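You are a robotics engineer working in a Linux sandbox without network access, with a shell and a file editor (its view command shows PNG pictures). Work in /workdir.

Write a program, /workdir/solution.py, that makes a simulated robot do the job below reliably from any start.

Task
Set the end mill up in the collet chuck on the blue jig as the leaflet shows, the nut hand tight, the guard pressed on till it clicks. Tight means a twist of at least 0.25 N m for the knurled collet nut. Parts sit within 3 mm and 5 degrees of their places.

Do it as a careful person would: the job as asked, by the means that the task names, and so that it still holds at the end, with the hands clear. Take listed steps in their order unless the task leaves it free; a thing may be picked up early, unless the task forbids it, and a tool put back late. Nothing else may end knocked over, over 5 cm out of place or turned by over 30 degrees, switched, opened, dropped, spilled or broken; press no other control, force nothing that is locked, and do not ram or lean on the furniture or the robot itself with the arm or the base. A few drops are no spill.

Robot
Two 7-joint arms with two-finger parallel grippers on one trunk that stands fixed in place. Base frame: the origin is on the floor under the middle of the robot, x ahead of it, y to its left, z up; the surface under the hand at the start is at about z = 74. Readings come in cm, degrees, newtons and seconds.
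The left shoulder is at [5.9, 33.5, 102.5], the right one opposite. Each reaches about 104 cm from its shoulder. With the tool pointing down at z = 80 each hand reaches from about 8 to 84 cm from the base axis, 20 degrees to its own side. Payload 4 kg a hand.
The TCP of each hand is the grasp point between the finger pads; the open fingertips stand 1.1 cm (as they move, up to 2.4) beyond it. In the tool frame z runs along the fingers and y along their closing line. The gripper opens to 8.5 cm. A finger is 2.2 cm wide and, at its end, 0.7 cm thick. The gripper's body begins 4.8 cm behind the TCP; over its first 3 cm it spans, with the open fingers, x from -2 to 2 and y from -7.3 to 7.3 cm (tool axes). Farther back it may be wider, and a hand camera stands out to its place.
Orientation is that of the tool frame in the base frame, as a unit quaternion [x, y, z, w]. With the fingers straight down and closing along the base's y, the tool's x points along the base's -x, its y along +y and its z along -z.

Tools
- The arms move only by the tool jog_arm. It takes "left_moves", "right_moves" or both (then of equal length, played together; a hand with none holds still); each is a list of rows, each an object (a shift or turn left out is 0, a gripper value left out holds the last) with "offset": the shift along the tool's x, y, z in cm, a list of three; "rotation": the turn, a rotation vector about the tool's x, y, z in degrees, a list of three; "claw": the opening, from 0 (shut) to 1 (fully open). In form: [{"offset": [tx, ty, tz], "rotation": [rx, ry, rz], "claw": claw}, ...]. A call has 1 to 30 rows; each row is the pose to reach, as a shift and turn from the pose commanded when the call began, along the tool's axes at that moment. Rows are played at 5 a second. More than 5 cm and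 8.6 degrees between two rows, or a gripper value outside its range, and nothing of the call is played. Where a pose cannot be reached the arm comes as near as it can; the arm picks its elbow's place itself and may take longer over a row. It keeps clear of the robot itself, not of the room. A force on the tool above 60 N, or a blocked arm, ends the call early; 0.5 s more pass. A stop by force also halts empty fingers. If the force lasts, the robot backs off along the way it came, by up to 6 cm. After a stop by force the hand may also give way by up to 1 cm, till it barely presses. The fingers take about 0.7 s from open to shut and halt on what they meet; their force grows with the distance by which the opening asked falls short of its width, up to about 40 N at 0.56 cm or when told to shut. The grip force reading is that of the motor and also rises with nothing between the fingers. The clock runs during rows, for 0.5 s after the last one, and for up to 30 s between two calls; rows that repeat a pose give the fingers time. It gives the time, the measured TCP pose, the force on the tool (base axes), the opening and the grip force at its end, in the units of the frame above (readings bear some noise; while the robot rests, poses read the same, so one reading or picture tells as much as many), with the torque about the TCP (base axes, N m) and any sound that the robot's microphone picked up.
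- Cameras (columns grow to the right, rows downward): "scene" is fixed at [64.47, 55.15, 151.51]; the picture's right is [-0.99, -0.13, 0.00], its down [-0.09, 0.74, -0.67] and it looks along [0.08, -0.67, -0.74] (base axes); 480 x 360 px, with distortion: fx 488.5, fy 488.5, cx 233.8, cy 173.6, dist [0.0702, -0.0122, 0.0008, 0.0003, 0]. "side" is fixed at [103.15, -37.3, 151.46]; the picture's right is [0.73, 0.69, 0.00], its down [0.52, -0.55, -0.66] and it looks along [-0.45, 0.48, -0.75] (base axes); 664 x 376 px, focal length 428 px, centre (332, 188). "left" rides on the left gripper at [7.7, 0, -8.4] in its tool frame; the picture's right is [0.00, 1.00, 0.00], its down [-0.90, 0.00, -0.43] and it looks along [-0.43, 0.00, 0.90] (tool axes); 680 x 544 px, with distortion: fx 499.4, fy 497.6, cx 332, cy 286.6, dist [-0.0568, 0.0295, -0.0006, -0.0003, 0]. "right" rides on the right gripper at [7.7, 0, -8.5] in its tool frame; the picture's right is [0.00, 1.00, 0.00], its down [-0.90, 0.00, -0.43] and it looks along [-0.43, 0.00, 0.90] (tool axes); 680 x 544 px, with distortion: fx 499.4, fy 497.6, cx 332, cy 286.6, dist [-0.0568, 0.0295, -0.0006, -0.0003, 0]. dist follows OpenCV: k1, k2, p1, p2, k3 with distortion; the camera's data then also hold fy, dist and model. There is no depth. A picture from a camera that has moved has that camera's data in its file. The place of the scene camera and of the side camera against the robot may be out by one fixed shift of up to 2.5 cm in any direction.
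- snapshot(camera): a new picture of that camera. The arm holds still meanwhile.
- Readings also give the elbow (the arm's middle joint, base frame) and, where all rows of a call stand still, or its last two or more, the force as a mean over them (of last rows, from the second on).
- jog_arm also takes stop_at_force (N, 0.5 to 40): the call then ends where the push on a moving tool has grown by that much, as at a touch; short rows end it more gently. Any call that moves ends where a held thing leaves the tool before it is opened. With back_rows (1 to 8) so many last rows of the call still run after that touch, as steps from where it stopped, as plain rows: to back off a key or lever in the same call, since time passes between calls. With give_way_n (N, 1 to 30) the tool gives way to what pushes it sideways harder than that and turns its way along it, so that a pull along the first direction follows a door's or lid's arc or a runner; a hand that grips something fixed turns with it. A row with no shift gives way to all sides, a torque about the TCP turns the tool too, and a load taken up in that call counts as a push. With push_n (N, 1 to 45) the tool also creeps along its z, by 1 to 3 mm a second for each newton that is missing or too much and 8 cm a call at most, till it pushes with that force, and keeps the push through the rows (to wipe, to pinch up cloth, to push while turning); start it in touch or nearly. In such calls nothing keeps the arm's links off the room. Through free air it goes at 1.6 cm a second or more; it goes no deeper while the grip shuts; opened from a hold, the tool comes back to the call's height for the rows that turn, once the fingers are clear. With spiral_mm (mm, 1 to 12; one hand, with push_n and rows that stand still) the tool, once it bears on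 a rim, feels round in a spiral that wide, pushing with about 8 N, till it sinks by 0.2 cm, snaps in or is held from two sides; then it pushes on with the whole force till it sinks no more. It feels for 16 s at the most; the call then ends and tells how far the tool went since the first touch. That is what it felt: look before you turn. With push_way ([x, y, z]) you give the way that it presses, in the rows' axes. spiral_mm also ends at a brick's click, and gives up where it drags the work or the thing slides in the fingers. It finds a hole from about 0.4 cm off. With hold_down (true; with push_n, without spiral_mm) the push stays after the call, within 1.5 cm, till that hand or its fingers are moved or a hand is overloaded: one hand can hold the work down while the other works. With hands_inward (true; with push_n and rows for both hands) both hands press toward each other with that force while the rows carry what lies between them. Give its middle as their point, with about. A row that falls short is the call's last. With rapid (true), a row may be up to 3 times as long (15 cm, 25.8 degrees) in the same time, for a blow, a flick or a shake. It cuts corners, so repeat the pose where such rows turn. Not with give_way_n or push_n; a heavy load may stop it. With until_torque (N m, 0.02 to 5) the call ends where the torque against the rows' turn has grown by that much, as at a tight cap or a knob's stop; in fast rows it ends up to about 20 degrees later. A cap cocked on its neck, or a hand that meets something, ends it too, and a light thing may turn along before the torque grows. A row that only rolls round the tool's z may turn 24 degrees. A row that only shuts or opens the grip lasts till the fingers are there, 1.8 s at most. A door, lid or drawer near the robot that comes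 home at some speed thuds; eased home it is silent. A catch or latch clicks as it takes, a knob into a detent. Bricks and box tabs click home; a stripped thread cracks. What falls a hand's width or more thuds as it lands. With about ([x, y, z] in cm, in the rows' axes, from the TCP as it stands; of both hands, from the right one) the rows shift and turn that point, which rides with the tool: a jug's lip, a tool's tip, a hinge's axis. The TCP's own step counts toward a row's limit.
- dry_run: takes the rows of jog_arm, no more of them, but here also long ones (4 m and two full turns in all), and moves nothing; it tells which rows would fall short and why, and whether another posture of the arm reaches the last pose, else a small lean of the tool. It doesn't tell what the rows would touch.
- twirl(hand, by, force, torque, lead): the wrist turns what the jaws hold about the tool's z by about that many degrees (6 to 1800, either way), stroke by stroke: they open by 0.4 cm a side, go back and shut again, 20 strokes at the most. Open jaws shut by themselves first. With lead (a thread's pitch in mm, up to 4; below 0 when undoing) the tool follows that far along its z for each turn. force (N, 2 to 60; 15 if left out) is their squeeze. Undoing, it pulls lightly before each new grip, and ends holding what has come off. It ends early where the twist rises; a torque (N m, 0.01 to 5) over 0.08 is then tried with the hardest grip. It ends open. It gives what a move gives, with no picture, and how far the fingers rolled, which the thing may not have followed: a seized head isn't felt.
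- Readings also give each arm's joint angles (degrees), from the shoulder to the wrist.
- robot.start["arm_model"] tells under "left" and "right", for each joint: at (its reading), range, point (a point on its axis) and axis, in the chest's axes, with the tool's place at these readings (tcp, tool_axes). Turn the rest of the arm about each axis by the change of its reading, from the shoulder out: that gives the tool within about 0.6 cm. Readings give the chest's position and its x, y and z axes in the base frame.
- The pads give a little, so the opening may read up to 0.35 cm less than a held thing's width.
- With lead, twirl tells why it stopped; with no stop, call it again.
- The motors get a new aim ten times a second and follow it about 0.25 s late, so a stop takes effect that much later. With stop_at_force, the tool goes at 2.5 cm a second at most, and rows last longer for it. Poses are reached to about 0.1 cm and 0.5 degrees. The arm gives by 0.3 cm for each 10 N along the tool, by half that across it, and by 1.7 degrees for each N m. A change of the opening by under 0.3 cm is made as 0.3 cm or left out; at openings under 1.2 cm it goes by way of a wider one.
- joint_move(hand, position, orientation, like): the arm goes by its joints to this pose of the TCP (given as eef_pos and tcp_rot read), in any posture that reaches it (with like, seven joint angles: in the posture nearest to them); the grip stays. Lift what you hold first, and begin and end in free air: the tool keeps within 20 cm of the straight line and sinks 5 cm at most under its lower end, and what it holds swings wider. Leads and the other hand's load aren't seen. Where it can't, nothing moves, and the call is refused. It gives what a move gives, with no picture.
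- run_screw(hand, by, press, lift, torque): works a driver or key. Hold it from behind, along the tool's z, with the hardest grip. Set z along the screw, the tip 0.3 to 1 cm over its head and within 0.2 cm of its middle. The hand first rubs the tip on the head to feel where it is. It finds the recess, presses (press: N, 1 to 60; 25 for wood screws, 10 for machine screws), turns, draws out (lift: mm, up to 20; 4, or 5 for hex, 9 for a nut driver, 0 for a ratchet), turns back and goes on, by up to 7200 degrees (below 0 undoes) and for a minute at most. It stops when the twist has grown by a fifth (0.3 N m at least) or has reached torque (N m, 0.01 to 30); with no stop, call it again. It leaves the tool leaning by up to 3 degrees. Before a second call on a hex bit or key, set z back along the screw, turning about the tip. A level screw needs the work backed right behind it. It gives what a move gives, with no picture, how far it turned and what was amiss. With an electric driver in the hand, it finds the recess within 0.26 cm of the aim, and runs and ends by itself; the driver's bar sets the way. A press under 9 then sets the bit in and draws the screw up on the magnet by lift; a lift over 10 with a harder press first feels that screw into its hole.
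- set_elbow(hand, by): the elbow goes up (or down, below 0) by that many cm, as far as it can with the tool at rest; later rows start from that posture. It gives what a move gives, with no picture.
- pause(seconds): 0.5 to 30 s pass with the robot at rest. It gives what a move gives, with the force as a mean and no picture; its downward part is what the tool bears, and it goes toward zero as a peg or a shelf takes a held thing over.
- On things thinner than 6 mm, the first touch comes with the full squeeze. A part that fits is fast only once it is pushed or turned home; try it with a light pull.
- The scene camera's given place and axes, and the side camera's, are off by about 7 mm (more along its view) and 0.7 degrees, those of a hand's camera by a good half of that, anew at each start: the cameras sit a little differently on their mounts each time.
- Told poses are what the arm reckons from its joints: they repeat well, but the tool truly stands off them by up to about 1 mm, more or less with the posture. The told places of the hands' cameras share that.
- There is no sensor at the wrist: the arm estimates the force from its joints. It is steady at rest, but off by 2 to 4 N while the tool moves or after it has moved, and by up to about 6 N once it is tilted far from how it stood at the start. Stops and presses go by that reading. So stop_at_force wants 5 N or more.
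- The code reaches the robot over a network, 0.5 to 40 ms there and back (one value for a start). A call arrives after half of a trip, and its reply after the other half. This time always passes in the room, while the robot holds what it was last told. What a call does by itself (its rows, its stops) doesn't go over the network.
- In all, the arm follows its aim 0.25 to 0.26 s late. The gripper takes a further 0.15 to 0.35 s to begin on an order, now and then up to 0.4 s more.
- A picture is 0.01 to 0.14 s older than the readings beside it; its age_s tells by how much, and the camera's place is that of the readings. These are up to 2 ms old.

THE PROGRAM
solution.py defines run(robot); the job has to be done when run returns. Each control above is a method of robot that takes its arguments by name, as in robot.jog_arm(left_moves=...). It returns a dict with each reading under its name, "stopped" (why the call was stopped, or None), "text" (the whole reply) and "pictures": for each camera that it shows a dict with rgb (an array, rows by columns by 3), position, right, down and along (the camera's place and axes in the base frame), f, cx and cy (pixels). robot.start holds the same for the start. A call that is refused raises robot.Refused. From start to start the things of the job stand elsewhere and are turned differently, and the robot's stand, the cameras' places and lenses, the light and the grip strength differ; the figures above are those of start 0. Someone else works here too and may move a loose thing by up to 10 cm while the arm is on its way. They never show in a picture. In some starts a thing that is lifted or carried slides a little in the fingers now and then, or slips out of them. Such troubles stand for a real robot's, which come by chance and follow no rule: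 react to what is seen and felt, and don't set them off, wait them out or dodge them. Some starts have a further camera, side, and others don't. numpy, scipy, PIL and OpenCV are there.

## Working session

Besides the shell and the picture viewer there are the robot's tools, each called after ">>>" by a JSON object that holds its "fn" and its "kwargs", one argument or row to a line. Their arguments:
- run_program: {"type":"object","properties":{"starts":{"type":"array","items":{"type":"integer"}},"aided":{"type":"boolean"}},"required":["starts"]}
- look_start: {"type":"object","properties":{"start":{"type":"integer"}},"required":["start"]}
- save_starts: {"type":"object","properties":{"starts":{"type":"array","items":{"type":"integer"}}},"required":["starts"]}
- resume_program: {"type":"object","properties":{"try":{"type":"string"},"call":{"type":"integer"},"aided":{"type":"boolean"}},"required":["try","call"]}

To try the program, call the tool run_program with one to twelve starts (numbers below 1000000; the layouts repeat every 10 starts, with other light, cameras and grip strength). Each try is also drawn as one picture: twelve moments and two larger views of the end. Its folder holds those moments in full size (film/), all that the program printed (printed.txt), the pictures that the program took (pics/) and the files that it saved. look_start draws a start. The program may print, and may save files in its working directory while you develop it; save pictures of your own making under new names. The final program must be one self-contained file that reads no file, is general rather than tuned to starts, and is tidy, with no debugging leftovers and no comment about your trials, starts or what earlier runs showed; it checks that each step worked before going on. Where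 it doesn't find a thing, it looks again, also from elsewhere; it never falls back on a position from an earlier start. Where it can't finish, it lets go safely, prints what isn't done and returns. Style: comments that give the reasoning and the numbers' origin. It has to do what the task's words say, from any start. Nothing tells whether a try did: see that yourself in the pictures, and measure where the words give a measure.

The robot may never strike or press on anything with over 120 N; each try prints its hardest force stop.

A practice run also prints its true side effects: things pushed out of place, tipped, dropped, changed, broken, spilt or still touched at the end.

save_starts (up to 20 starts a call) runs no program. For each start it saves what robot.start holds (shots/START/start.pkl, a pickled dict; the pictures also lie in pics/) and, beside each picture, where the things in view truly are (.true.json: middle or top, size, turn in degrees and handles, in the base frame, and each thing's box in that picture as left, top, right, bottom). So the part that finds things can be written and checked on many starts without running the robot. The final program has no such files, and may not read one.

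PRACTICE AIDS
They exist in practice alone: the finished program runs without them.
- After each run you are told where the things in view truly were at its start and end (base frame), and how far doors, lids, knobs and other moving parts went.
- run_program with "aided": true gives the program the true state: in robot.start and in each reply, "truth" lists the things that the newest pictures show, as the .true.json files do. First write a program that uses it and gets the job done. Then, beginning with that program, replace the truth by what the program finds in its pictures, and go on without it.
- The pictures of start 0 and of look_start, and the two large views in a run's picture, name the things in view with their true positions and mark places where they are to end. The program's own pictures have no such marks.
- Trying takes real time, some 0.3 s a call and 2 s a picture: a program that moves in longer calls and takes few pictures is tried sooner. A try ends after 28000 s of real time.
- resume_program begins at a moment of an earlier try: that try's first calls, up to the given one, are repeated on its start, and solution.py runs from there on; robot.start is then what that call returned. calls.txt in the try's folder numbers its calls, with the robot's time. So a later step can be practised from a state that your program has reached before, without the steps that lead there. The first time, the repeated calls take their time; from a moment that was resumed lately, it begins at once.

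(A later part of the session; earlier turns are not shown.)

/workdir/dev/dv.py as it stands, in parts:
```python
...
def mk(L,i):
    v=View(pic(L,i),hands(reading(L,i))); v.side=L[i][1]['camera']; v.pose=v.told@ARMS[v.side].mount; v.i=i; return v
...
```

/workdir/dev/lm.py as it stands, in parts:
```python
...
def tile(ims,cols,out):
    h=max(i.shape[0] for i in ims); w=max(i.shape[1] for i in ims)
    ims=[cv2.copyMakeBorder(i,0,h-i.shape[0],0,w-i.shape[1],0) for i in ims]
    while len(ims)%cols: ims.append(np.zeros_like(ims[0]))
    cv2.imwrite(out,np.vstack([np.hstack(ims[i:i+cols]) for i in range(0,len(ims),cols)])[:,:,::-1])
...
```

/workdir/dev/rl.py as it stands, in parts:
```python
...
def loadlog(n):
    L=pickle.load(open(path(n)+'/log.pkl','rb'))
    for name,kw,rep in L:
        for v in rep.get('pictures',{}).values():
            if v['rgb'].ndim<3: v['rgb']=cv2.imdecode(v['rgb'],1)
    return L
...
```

View /tmp/a.png

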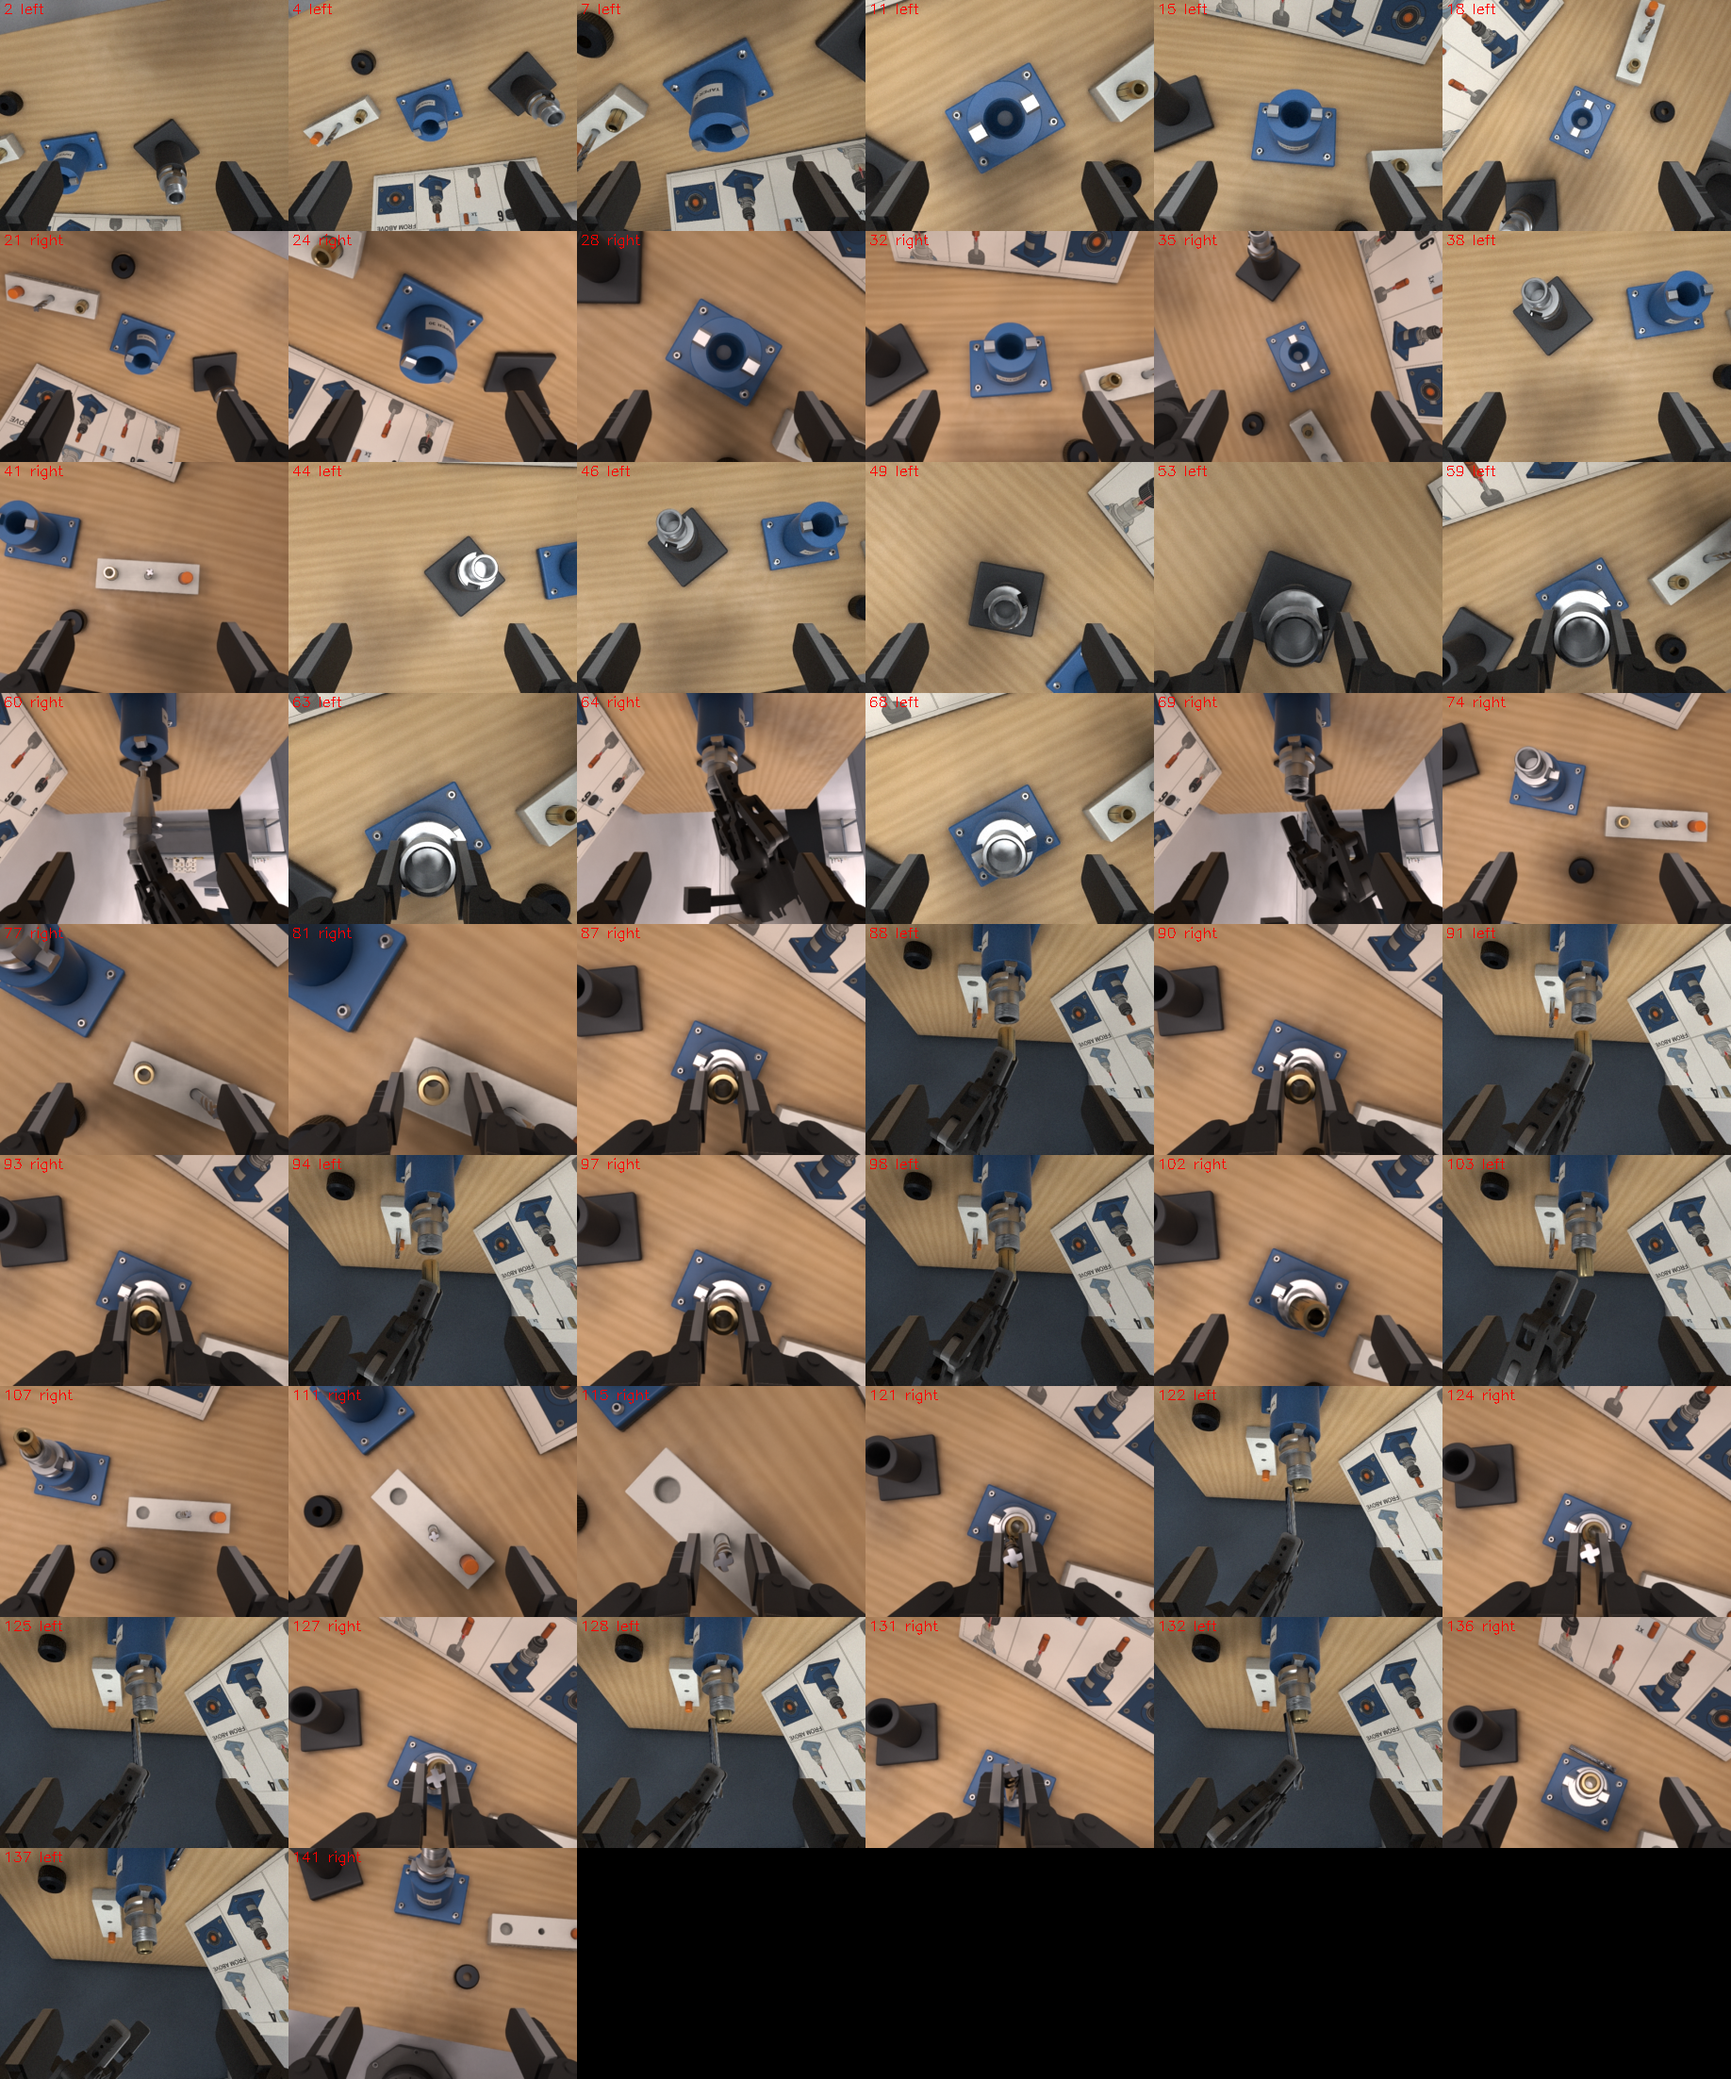

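```bash
cd /workdir && cat > /tmp/t.py <<'E'
from dv import *
L=loadlog(16); M=loadlog(15)
ims=[]
for v in [mk(L,41),mk(L,46),mk(M,4),mk(L,115),mk(M,55),mk(L,137)]:
    im=v.rgb[330:,:]; im=np.clip(255*(im/255)**.6,0,255).astype(np.uint8); ims.append(cv2.resize(im,None,fx=1.45,fy=1.45,interpolation=cv2.INTER_CUBIC))
tile(ims,2,'/tmp/a.png')
E
./py /tmp/t.py
```

```text
(no output)
```

View /tmp/a.png

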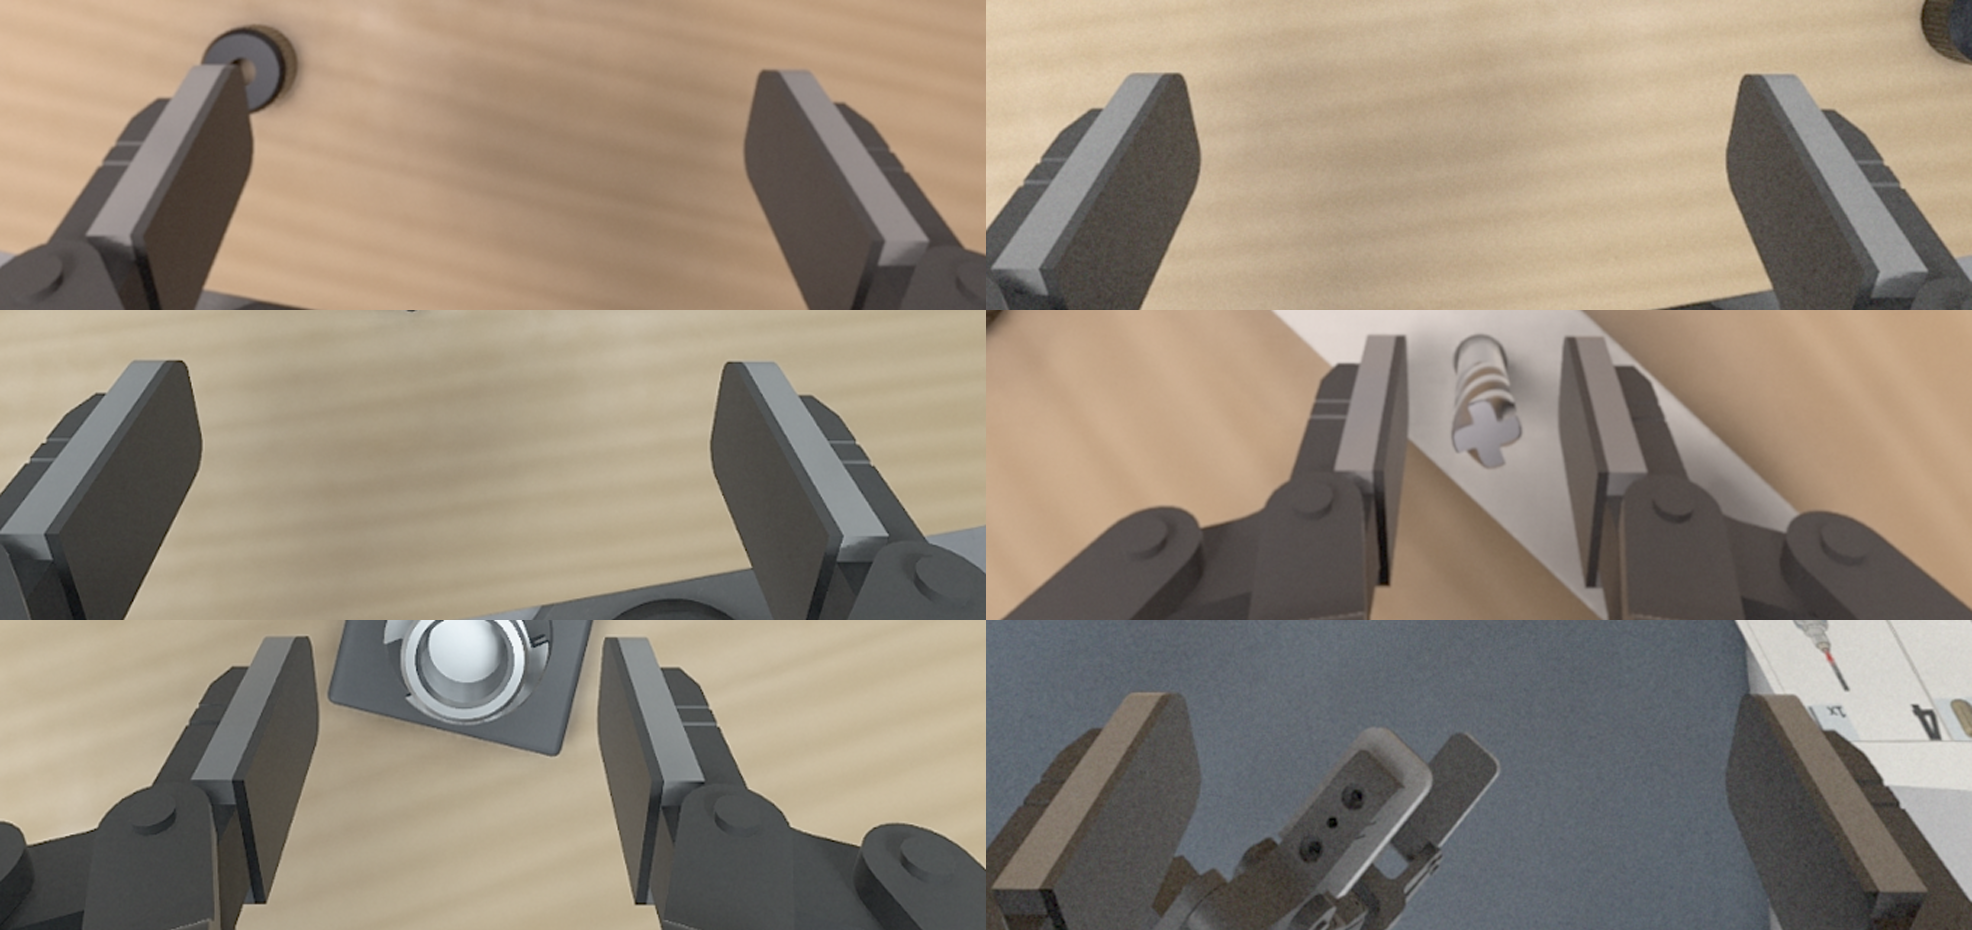

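```bash
cd /workdir && cat build.sh && wc -l src/*.py dev/*.py && cat src/10_head.py src/20_shapes.py
```

```text
#!/bin/bash
# ./build.sh            final program;  ./build.sh dev [experiment.py]   with logging hook
cd /workdir
cat src/*.py > lib.py
if [ "$1" = dev ]; then cat lib.py $2 dev/hook.py > solution.py; else cp lib.py solution.py; fi
python3 -m py_compile solution.py && wc -l solution.py
  110 src/10_head.py
  123 src/20_shapes.py
   40 src/30_things.py
  202 src/40_vision.py
  190 src/50_arm.py
  343 src/60_job.py
   19 dev/ba.py
   43 dev/ba1.py
   75 dev/base.py
   23 dev/dv.py
   14 dev/e1.py
   27 dev/e2.py
    5 dev/e3.py
   14 dev/e4.py
   28 dev/geo.py
   45 dev/hook.py
   28 dev/kin.py
   14 dev/lm.py
   11 dev/mont.py
   24 dev/rl.py
   46 dev/x1.py
 1424 total
"""Sets an end mill up in the collet chuck on the blue jig.

Lengths are in cm, angles in degrees, forces in N; poses are 4 x 4 matrices.
"""
import functools
import itertools
from collections import namedtuple

import cv2
import numpy as np
from scipy.ndimage import map_coordinates
from scipy.spatial.transform import Rotation

UP = np.array([0.0, 0.0, 1.0])
TABLE = 74.0                    # height of the table top, as the task gives it


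class Trouble(Exception):
    """A step did not work out; the message says how."""


# --------------------------------------------------------------------------- poses

def frame(place=(0, 0, 0), axes=np.eye(3)):
    pose = np.eye(4)
    pose[:3, :3], pose[:3, 3] = axes, place
    return pose


def rotation(vector):
    return Rotation.from_rotvec(vector, degrees=True).as_matrix()


def turn_of(axes):
    """The rotation vector of a rotation matrix."""
    return Rotation.from_matrix(axes).as_rotvec(degrees=True)


def unit(vector):
    return vector / (np.linalg.norm(vector, axis=-1, keepdims=True) + 1e-12)


def apply(pose, points):
    return np.asarray(points, float) @ pose[:3, :3].T + pose[:3, 3]


def inverse(pose):
    return frame(-pose[:3, :3].T @ pose[:3, 3], pose[:3, :3].T)


def shifted(pose, by):
    return frame(pose[:3, 3] + by, pose[:3, :3])


def turned(pose, vector, pivot):
    """The pose, turned by a rotation vector about a point (both in the base frame)."""
    turn = rotation(vector)
    return frame(pivot + turn @ (pose[:3, 3] - pivot), turn @ pose[:3, :3])


def between(first, last, share):
    """The pose that far along the straight way from one pose to another."""
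    turn = turn_of(last[:3, :3] @ first[:3, :3].T)
    return frame(first[:3, 3] + share * (last[:3, 3] - first[:3, 3]),
                 rotation(share * turn) @ first[:3, :3])


def apart(first, last):
    """Distance and angle between two poses."""
    step = inverse(first) @ last
    return np.linalg.norm(step[:3, 3]), np.linalg.norm(turn_of(step[:3, :3]))


def swing_to(start, goal):
    """The shortest rotation vector that takes one direction into another."""
    normal = np.cross(start, goal)
    return unit(normal) * np.degrees(np.arctan2(np.linalg.norm(normal), np.dot(start, goal)))


def level(heading):
    return np.array([np.cos(np.radians(heading)), np.sin(np.radians(heading)), 0.0])


def heading_of(vector):
    return np.degrees(np.arctan2(vector[1], vector[0]))


def wrap(angle, period=360):
    return (angle + period / 2) % period - period / 2


def tool_axes(heading, tilt, under=False):
    """Fingers leaning by tilt from straight down toward heading, closing line level, camera on top or under."""
    z = np.sin(np.radians(tilt)) * level(heading) - np.cos(np.radians(tilt)) * UP
    y = level(heading + (90 if under else -90))
    return np.column_stack([np.cross(y, z), y, z])


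def steps(reach, step):
    """Even steps from -reach to reach, through zero."""
    return step * np.arange(-round(reach / step), round(reach / step) + 1)


def grid(*spans):
    """All sums of steps along some directions; a span is (direction, reach, step)."""
    shifts = np.zeros((1, 3))
    for direction, reach, step in spans:
        shifts = (shifts[:, None] + np.outer(steps(reach, step), direction)).reshape(-1, 3)
    return shifts


# --------------------------------------------------------------------------- shapes

class Box:
    def __init__(self, low, high):
        low, high = np.minimum(low, high), np.maximum(low, high)
        self.middle, self.half = (low + high) / 2, (high - low) / 2
        self.radius = np.linalg.norm(self.half)

    def distance(self, points):
        """Signed distance from the surface, negative inside."""
        beyond = np.abs(points - self.middle) - self.half
        return np.linalg.norm(np.maximum(beyond, 0), axis=-1) + np.minimum(beyond.max(-1), 0)

    def skin(self, spacing):
        """Points all over the surface."""
        lines = [np.linspace(-h, h, int(np.ceil(2 * h / spacing)) + 1) for h in self.half]
        points = np.stack(np.meshgrid(*lines), -1).reshape(-1, 3) + self.middle
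        return points[self.distance(points) > -1e-6]


class Turned:
    """A body of revolution about z. The outside and the bore are lists of (z, radius), z rising."""

    def __init__(self, outside, bore=((0, -9),)):
        self.outside, self.bore = np.array(outside, float).T, np.array(bore, float).T
        self.low, self.high = self.outside[0, [0, -1]]
        self.middle = UP * (self.low + self.high) / 2
        self.radius = np.hypot((self.high - self.low) / 2, self.outside[1].max())

    def distance(self, points):
        r, z = np.hypot(points[..., 0], points[..., 1]), points[..., 2]
        across = np.maximum(r - np.interp(z, *self.outside), np.interp(z, *self.bore) - r)
        along = np.maximum(self.low - z, z - self.high)
        return np.hypot(np.maximum(across, 0), np.maximum(along, 0)) + np.minimum(np.maximum(across, along), 0)

    def skin(self, spacing):
        heights = np.linspace(self.low, self.high, int(np.ceil((self.high - self.low) / spacing)) + 1)
        return np.vstack([circle(z, np.interp(z, *self.outside), spacing)[0] for z in heights])


def circle(z, radius, spacing, middle=(0, 0)):
    """Points on a level circle, and the step from each to the next."""
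    count = max(12, int(2 * np.pi * radius / spacing))
    around = np.exp(2j * np.pi * np.arange(count) / count)
    points, onward = complex(*middle) + radius * around, radius * around * 2j * np.pi / count
    return np.c_[points.real, points.imag, np.full(count, z)], np.c_[onward.real, onward.imag, np.zeros(count)]


def line(start, end, spacing):
    start, end = np.array(start, float), np.array(end, float)
    count = max(2, int(np.linalg.norm(end - start) / spacing))
    onward = np.tile((end - start) / count, (count, 1))
    return start + onward * (np.arange(count)[:, None] + 0.5), onward


def rectangle(x, y, z):
    """The four sides of a level rectangle with these half sizes."""
    corners = [(x, y, z), (-x, y, z), (-x, -y, z), (x, -y, z)]
    return list(zip(corners, corners[1:] + corners[:1]))


class Shape:
    """What a thing fills (solids) and the edges that a picture shows of it.

    rings are (z, radius) or (z, radius, x, y); flanks are (z0, r0, z1, r1), stretches of a round
    side whose outline depends on where it is seen from; lines are pairs of end points.
    """

    def __init__(self, solids, rings=(), flanks=(), lines=(), spacing=0.15):
        self.solids, self.flanks, self.spacing = solids, flanks, spacing
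        self.edges = [circle(ring[0], ring[1], spacing, ring[2:] or (0, 0)) for ring in rings]
        self.edges += [line(*ends, spacing) for ends in lines]

    def skin(self):
        """Points all over the surface, closer together on the smaller solids."""
        return np.vstack([solid.skin(min(0.3 + solid.radius / 10, 1.5)) for solid in self.solids])

    def outline(self, eye):
        """Points on the edges as seen from eye (in the shape's frame), and the step along each."""
        edges, away = list(self.edges), np.hypot(eye[0], eye[1])
        for z0, r0, z1, r1 in self.flanks:
            # The line of sight grazes the cone where the cone's radius, carried on to the eye's
            # height, is the eye's distance from the axis times the cosine of the angle round it.
            cosine = (r0 + (r1 - r0) * (eye[2] - z0) / (z1 - z0)) / max(away, 1e-6)
            for side in (-1, 1) if abs(cosine) < 1 else ():
                outward = level(heading_of(eye) + side * np.degrees(np.arccos(cosine)))
                edges.append(line(r0 * outward + z0 * UP, r1 * outward + z1 * UP, self.spacing))
        return np.vstack([edge[0] for edge in edges]), np.vstack([edge[1] for edge in edges])


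Body = namedtuple("Body", "shape pose")


def hidden(points, eye, bodies):
    """Which of the points the bodies hide from eye."""
    ways = unit(eye - points)
    lengths = np.linalg.norm(eye - points, axis=1) - 2      # a camera's own housing hides nothing
    covered = np.zeros(len(points), bool)
    for shape, pose in bodies:
        starts, local_ways = apply(inverse(pose), points), ways @ pose[:3, :3]
        for solid in shape.solids:
            # Only the stretch of each ray within the solid's bounding ball is sampled.
            nearest = ((solid.middle - starts) * local_ways).sum(1)
            chord = solid.radius ** 2 - ((solid.middle - starts) ** 2).sum(1) + nearest ** 2
            half = np.sqrt(np.maximum(chord, 0))
            first, last = np.maximum(nearest - half, 0.05), np.minimum(nearest + half, lengths)
            rays = np.flatnonzero((last > first) & ~covered)
            along = first[rays, None] + np.outer((last - first)[rays], np.linspace(0, 1, 28) ** 1.5)
            samples = starts[rays, None] + along[..., None] * local_ways[rays, None]
            covered[rays] = solid.distance(samples).min(1, initial=1) < -0.03
    return covered


def clearance(points, bodies, table=True):
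    """The least distance of the points from the bodies and, unless told otherwise, from the table."""
    gaps = [points[..., 2].min() - TABLE if table else np.inf]
    for shape, pose in bodies:
        local = apply(inverse(pose), points)
        gaps += [solid.distance(local).min() for solid in shape.solids]
    return min(gaps)
```

```bash
cd /workdir && cat src/30_things.py src/40_vision.py
```

```text
# --------------------------------------------------------------------------- the things

JIG = Shape([Box((-4.47, -5.97, 0), (4.47, 5.97, 1.08)), Turned([(1.1, 3.2), (8.76, 3.2)], [(8.8, 1.6)]),
             Box((-0.7, 1.8, 8.8), (0.7, 3.1, 9.8)), Box((-0.7, -1.8, 8.8), (0.7, -3.1, 9.8))],
            rings=[(8.76, 3.2), (8.76, 1.7)] + [(1.575, 0.2, x, y) for x in (-3.2, 3.2) for y in (-4.8, 4.8)],
            flanks=[(1.5, 3.2, 8.6, 3.2)], lines=rectangle(4.476, 5.972, 1.08))
STAND = Shape([Box((-5, -5, 0), (5, 5, 0.8)), Turned([(0.8, 2.5), (8.8, 2.5)], [(8.8, 1.6)])],
              rings=[(8.8, 2.5)], flanks=[(1, 2.5, 8.7, 2.5)], lines=rectangle(5, 5, 0.8), spacing=0.25)
BLOCK = Shape([Box((-8.5, -2.5, 0), (8.5, 2.5, 2.6))], lines=rectangle(8.5, 2.5, 2.6), spacing=0.25)

HOLDER = Shape([Turned([(-12.3, 0.55), (-10.1, 0.55), (-10, 0.9), (-5, 1.6), (-4.9, 2.3), (-3.01, 2.3), (-3, 1.45), (-1.6, 1.5), (0, 1.5)],
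                       [(-3, -9), (-2.8, 1.05)])],
               rings=[(0, 1.45), (0, 1.15), (-3, 2.3), (-4.9, 2.3)],
               flanks=[(-3, 1.45, -0.1, 1.5), (-10, 0.9, -5, 1.6)], spacing=0.12)
COLLET = Shape([Turned([(-3.8, 1), (0, 1)], [(0, 0.52)])], rings=[(0, 0.95), (0, 0.65), (-3.8, 0.95)], flanks=[(-3.7, 1, -0.1, 1)], spacing=0.08)
MILL = Shape([Turned([(-8.9, 0.5), (0, 0.5)])], rings=[(0, 0.5), (-8.9, 0.5)], flanks=[(-8.8, 0.5, -0.1, 0.5)], spacing=0.08)
NUT = Shape([Turned([(-2.6, 2.1), (-0.4, 2.1), (0, 1.7)], [(0, 0.7)])], rings=[(0, 0.7), (-0.4, 2.1), (-2.6, 2.1)], flanks=[(-2.5, 2.1, -0.5, 2.1)], spacing=0.12)
GUARD = Shape([Turned([(-3.6, 0.9), (0, 0.9)])], rings=[(-0.1, 0.9), (-3.6, 0.9)], flanks=[(-3.5, 0.9, -0.2, 0.9)], spacing=0.08)


def finger_reach(gap):
    """How far the fingertips stand beyond the TCP: they ride on links 5.7 long."""
    return np.sqrt(5.73 ** 2 - (gap / 2 - 0.46) ** 2) - 3.2


@functools.lru_cache(maxsize=None)
def hand_shape(gap):
    """A hand at an opening (rounded by the caller): sizes from the task, and from pictures of it."""
    tip, half = finger_reach(gap), gap / 2
    solids = [Turned([(-36, 4.7), (-13.5, 4.7), (-13.4, 4.2), (-8.5, 4.2)]),           # wrist and body
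              Box((-3.5, -4, -8.5), (3.5, 4, -6.5)),
              Box((6, -2.2, -8.6), (10, 2.2, -12.5)), Box((-7.3, -2.2, -7.8), (0, 2.2, -12))]   # cameras
    for side in (-1, 1):
        solids += [Box((-1.1, side * half, tip), (1.1, side * (half + 0.9), tip - 1.5)),
                   Box((-1.1, side * half, tip - 1.5), (1.1, side * (half + 1.5), tip - 3.8)),
                   Box((-1.5, side * half, tip - 3.8), (1.5, side * (half + 3.1), tip - 5.8)),
                   Box((-2, side * 0.7, tip - 5.8), (2, side * max(half + 3.1, 6.5), -9))]
    return Shape(solids)


# --------------------------------------------------------------------------- seeing

class View:
    """One picture, freed of distortion, with its camera's pose and the hands that stand in it."""

    def __init__(self, picture, hands=()):
        self.lens = np.array([[picture["f"], 0, picture["cx"]],
                              [0, picture.get("fy", picture["f"]), picture["cy"]], [0, 0, 1.0]])
        rgb = np.asarray(picture["rgb"], np.float32)
        self.size = np.array(rgb.shape[1::-1])
        maps = cv2.initUndistortRectifyMap(self.lens, np.array(picture.get("dist", np.zeros(5)), float),
                                           None, self.lens, rgb.shape[1::-1], cv2.CV_32FC1)
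        self.rgb = np.clip(cv2.remap(rgb, *maps, cv2.INTER_CUBIC, borderMode=cv2.BORDER_REPLICATE), 0, 255)
        axes = np.column_stack([picture["right"], picture["down"], picture["along"]])
        self.told = frame(picture["position"], Rotation.from_matrix(axes).as_matrix())
        self.pose, self.hands = self.told, list(hands)

        # Edges as the colour structure tensor: its trace is the squared contrast, and the complex
        # number (xx - yy) + 2i xy carries twice the edge's direction. Neither depends on which side
        # is the brighter one, which on shiny metal changes with the view.
        smooth = cv2.GaussianBlur(np.sqrt(self.rgb + 20), (0, 0), 1.0)
        dy, dx = np.gradient(smooth, axis=(0, 1))
        self.contrast = (dx * dx + dy * dy).sum(2)
        self.doubled = ((dx + 1j * dy) ** 2).sum(2).astype(np.complex64)
        # The median stands for the camera's grain and the wood's figure; an edge has to beat both.
        self.edginess = self.doubled / (self.contrast + 9 * np.median(self.contrast))

    def project(self, points, pose=None):
        """Pixels of points of the base frame, as complex numbers: column + i row."""
        local = apply(inverse(self.pose if pose is None else pose), points) @ self.lens.T
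        return (local[..., 0] + 1j * local[..., 1]) / np.maximum(local[..., 2], 0.1)

    def point_at(self, pixels, height):
        """Where the rays through these pixels reach a height."""
        pixels = np.asarray(pixels)
        rays = np.stack([pixels.real, pixels.imag, np.ones(pixels.shape)], -1)
        rays = rays @ (self.pose[:3, :3] @ np.linalg.inv(self.lens)).T
        return self.pose[:3, 3] + rays * ((height - self.pose[2, 3]) / rays[..., 2:])

    def contains(self, pixels, margin=4):
        return ((pixels.real > margin) & (pixels.real < self.size[0] - margin - 1)
                & (pixels.imag > margin) & (pixels.imag < self.size[1] - margin - 1))

    def outline(self, body, others):
        """The body's visible edge points (base frame), their normals and their lengths in the picture."""
        eye = self.pose[:3, 3]
        points, onward = body.shape.outline(apply(inverse(body.pose), eye))
        points, onward = apply(body.pose, points), onward @ body.pose[:3, :3].T
        seen = self.contains(self.project(points)) & (points[:, 2] > TABLE - 0.3)
        seen[seen] = ~hidden(points[seen], eye, [body, *others, *self.hands])
        points, onward = points[seen], onward[seen]
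        along = self.project(points + onward / 2) - self.project(points - onward / 2)
        return points, 1j * along / (abs(along) + 1e-9), abs(along)

    def agreement(self, pixels, normals):
        """1 where a clear edge with that normal runs through the pixel, 0 on plain ground, -1 across an edge."""
        columns = np.clip(np.rint(pixels.real).astype(int), 0, self.size[0] - 1)
        rows = np.clip(np.rint(pixels.imag).astype(int), 0, self.size[1] - 1)
        return (self.edginess[rows, columns] * np.conj(normals) ** 2).real * self.contains(pixels, 1)

    def matches(self, body, others, reach):
        """Pairs each outline point with the nearest clear edge within reach pixels along its normal."""
        points, normals, lengths = self.outline(body, others)
        offsets = steps(reach + 0.5, 0.5)
        probes = self.project(points)[:, None] + normals[:, None] * offsets
        where = [probes.imag, probes.real]
        strength = np.sqrt(np.maximum(0, map_coordinates(self.contrast, where, order=1) + (
            map_coordinates(self.doubled, where, order=1) * np.conj(normals[:, None]) ** 2).real))
        before, here, after = strength[:, :-2], strength[:, 1:-1], strength[:, 2:]
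        merit = np.maximum(self.agreement(probes[:, 1:-1], normals[:, None]), 0) * (here >= before) * (here > after)
        best = np.arange(len(points)), (merit * np.exp(-(offsets[1:-1] / reach) ** 2)).argmax(1)
        peak = 0.25 * (before - after)[best] / np.minimum((before - 2 * here + after)[best], -1e-9)
        found = probes[:, 1:-1][best] + normals * np.clip(peak, -0.5, 0.5)
        return Matches(apply(inverse(body.pose), points), found, normals, merit[best] ** 2 * lengths / 3)


class Matches(namedtuple("Matches", "points pixels normals weights")):
    def misses(self, view, pose, camera=None):
        """How many pixels the outline of a body at this pose lies off the edges found."""
        return ((view.project(apply(pose, self.points), camera) - self.pixels) * np.conj(self.normals)).real


def settle(misses, weights, change, stiffness):
    """Gauss-Newton on the misses, with a pull of the unknowns toward zero.

    Misses well over 0.7 px lose their weight (Cauchy), so a wrongly paired edge hardly counts.
    """
    nudges = 1e-3 * np.eye(len(change))
    off = misses(change)
    slopes = np.array([misses(change + nudge) - off for nudge in nudges]) * 1e3
    for softness in (4, 2, 1, 0.7, 0.7, 0.7):
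        pull = slopes * weights / (1 + (off / softness) ** 2)
        change = change - np.linalg.solve(pull @ slopes.T + stiffness * np.eye(len(change)),
                                          pull @ off + stiffness * change)
        off = misses(change)
    return change


def scores(views, body, others, shifts=np.zeros((1, 3))):
    """The mean agreement along the body's outline in the views, for each shift of the body."""
    total, length = np.zeros(len(shifts)), 30.0     # the head start keeps scraps of outline from scoring
    for view in views:
        points, normals, lengths = view.outline(body, others)
        total += view.agreement(view.project(points + shifts[:, None]), normals) @ lengths
        length += lengths.sum()
    return total / length


def search(views, shape, poses, shifts, others):
    """The best of the poses, each tried at all the shifts, and its score."""
    table = np.array([scores(views, Body(shape, pose), others, shifts) for pose in poses])
    which, shift = np.unravel_index(table.argmax(), table.shape)
    return shifted(poses[which], shifts[shift]), table.max()


def refine(views, body, others, slack, pivot=None):
    """Fits the body's pose to the edges next to its outline; gives the pose and its score.

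    slack: how far the body may be expected to shift along and turn about its own three axes.
    """
    start, slack = body.pose, np.array(slack, float)
    pivot = start[:3, 3] if pivot is None else pivot

    def posed(change):
        change = change * slack
        return shifted(turned(start, start[:3, :3] @ change[3:], pivot), start[:3, :3] @ change[:3])

    change = np.zeros(6)
    for reach in (4, 3, 2):
        pairs = [view.matches(Body(body.shape, posed(change)), others, reach) for view in views]
        change = settle(lambda x: np.concatenate([found.misses(view, posed(x)) for view, found in zip(views, pairs)]),
                        np.concatenate([found.weights for found in pairs]), change, 1)
    return posed(change), scores(views, Body(body.shape, posed(change)), others)[0]


def blobs(view, mask, height, least, most):
    """The middles, at that height, of the mask's patches that cover least to most square cm there."""
    mask = cv2.morphologyEx(mask.astype(np.uint8), cv2.MORPH_OPEN, np.ones((3, 3), np.uint8))
    middles = []
    for contour in cv2.findContours(mask, cv2.RETR_EXTERNAL, cv2.CHAIN_APPROX_SIMPLE)[0]:
        rim = view.point_at(contour[:, 0] @ [1, 1j], height)[:, :2].astype(np.float32)
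        if least < cv2.contourArea(rim) < most:
            middles.append(np.r_[cv2.minAreaRect(rim)[0], height])
    return middles


def calibrate(views, jig):
    """Fits the jig's pose and both cameras' seats on the hands to (arm, view) pairs that show the jig.

    A camera sits off its told place by the same amount in all views, while the jig stands still:
    views from different sides tell the two apart. Gives the jig's pose and its score in each view.
    """
    arms = list(dict.fromkeys(arm for arm, _ in views))
    # The unknowns in units of their spread: the jig's place and heading; per camera 0.5 cm and
    # 0.5 degrees; per view 0.04 cm for what the arm reckons wrongly in that posture.
    spread = np.r_[1, 1, 0.3, 3, np.full(6 * len(arms), 0.5), np.full(3 * len(views), 0.04)]

    def unpack(change):
        change = change * spread
        seats = change[4:4 + 6 * len(arms)].reshape(-1, 2, 3)
        mounts = {arm: frame(shift, rotation(turn)) for arm, (shift, turn) in zip(arms, seats)}
        cameras = [shifted(view.told @ mounts[arm], off)
                   for (arm, view), off in zip(views, change[4 + 6 * len(arms):].reshape(-1, 3))]
        return shifted(turned(jig, change[3] * UP, jig[:3, 3]), change[:3]), mounts, cameras

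    def misses(change):
        pose, _, cameras = unpack(change)
        return np.concatenate([found.misses(view, pose, camera)
                               for (_, view), found, camera in zip(views, pairs, cameras)])

    pairs = []
    for _, view in views:       # at first each view is matched to the jig on its own
        shifts = grid((view.pose[:3, 0], 2, 0.1), (view.pose[:3, 1], 2, 0.1), (view.pose[:3, 2], 1, 0.5))
        pose, _ = search([view], JIG, [jig], shifts, [])
        pose, _ = refine([view], Body(JIG, pose), [], [0.5, 0.5, 0.5, 1, 1, 2])
        pairs.append(view.matches(Body(JIG, pose), [], 2))
    change = np.zeros(len(spread))
    for _ in range(2):
        change = settle(misses, np.concatenate([found.weights for found in pairs]), change, 2)
        pose, mounts, cameras = unpack(change)
        for (_, view), camera in zip(views, cameras):
            view.pose = camera
        pairs = [view.matches(Body(JIG, pose), [], 2) for _, view in views]
    for arm in arms:
        arm.mount = mounts[arm]
    return pose, [scores([view], Body(JIG, pose), [])[0] for _, view in views]


def spot(view, shape, places, period, others):
    """The best fit of a thing that stands flat, at any heading, near one of the places; and its score."""
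    headings = np.arange(0, period, 3)
    best = None, 0
    for place in places:
        poses = [frame(np.r_[place[:2], TABLE], rotation(heading * UP)) for heading in headings]
        pose, _ = search([view], shape, poses, grid((level(0), 3, 0.25), (level(90), 3, 0.25)), others)
        best = max(best, refine([view], Body(shape, pose), others, FLAT), key=lambda found: found[1])
    return best


FLAT = [0.5, 0.5, 0.03, 0.01, 0.01, 3]      # the slack of a thing that stands on the table
```

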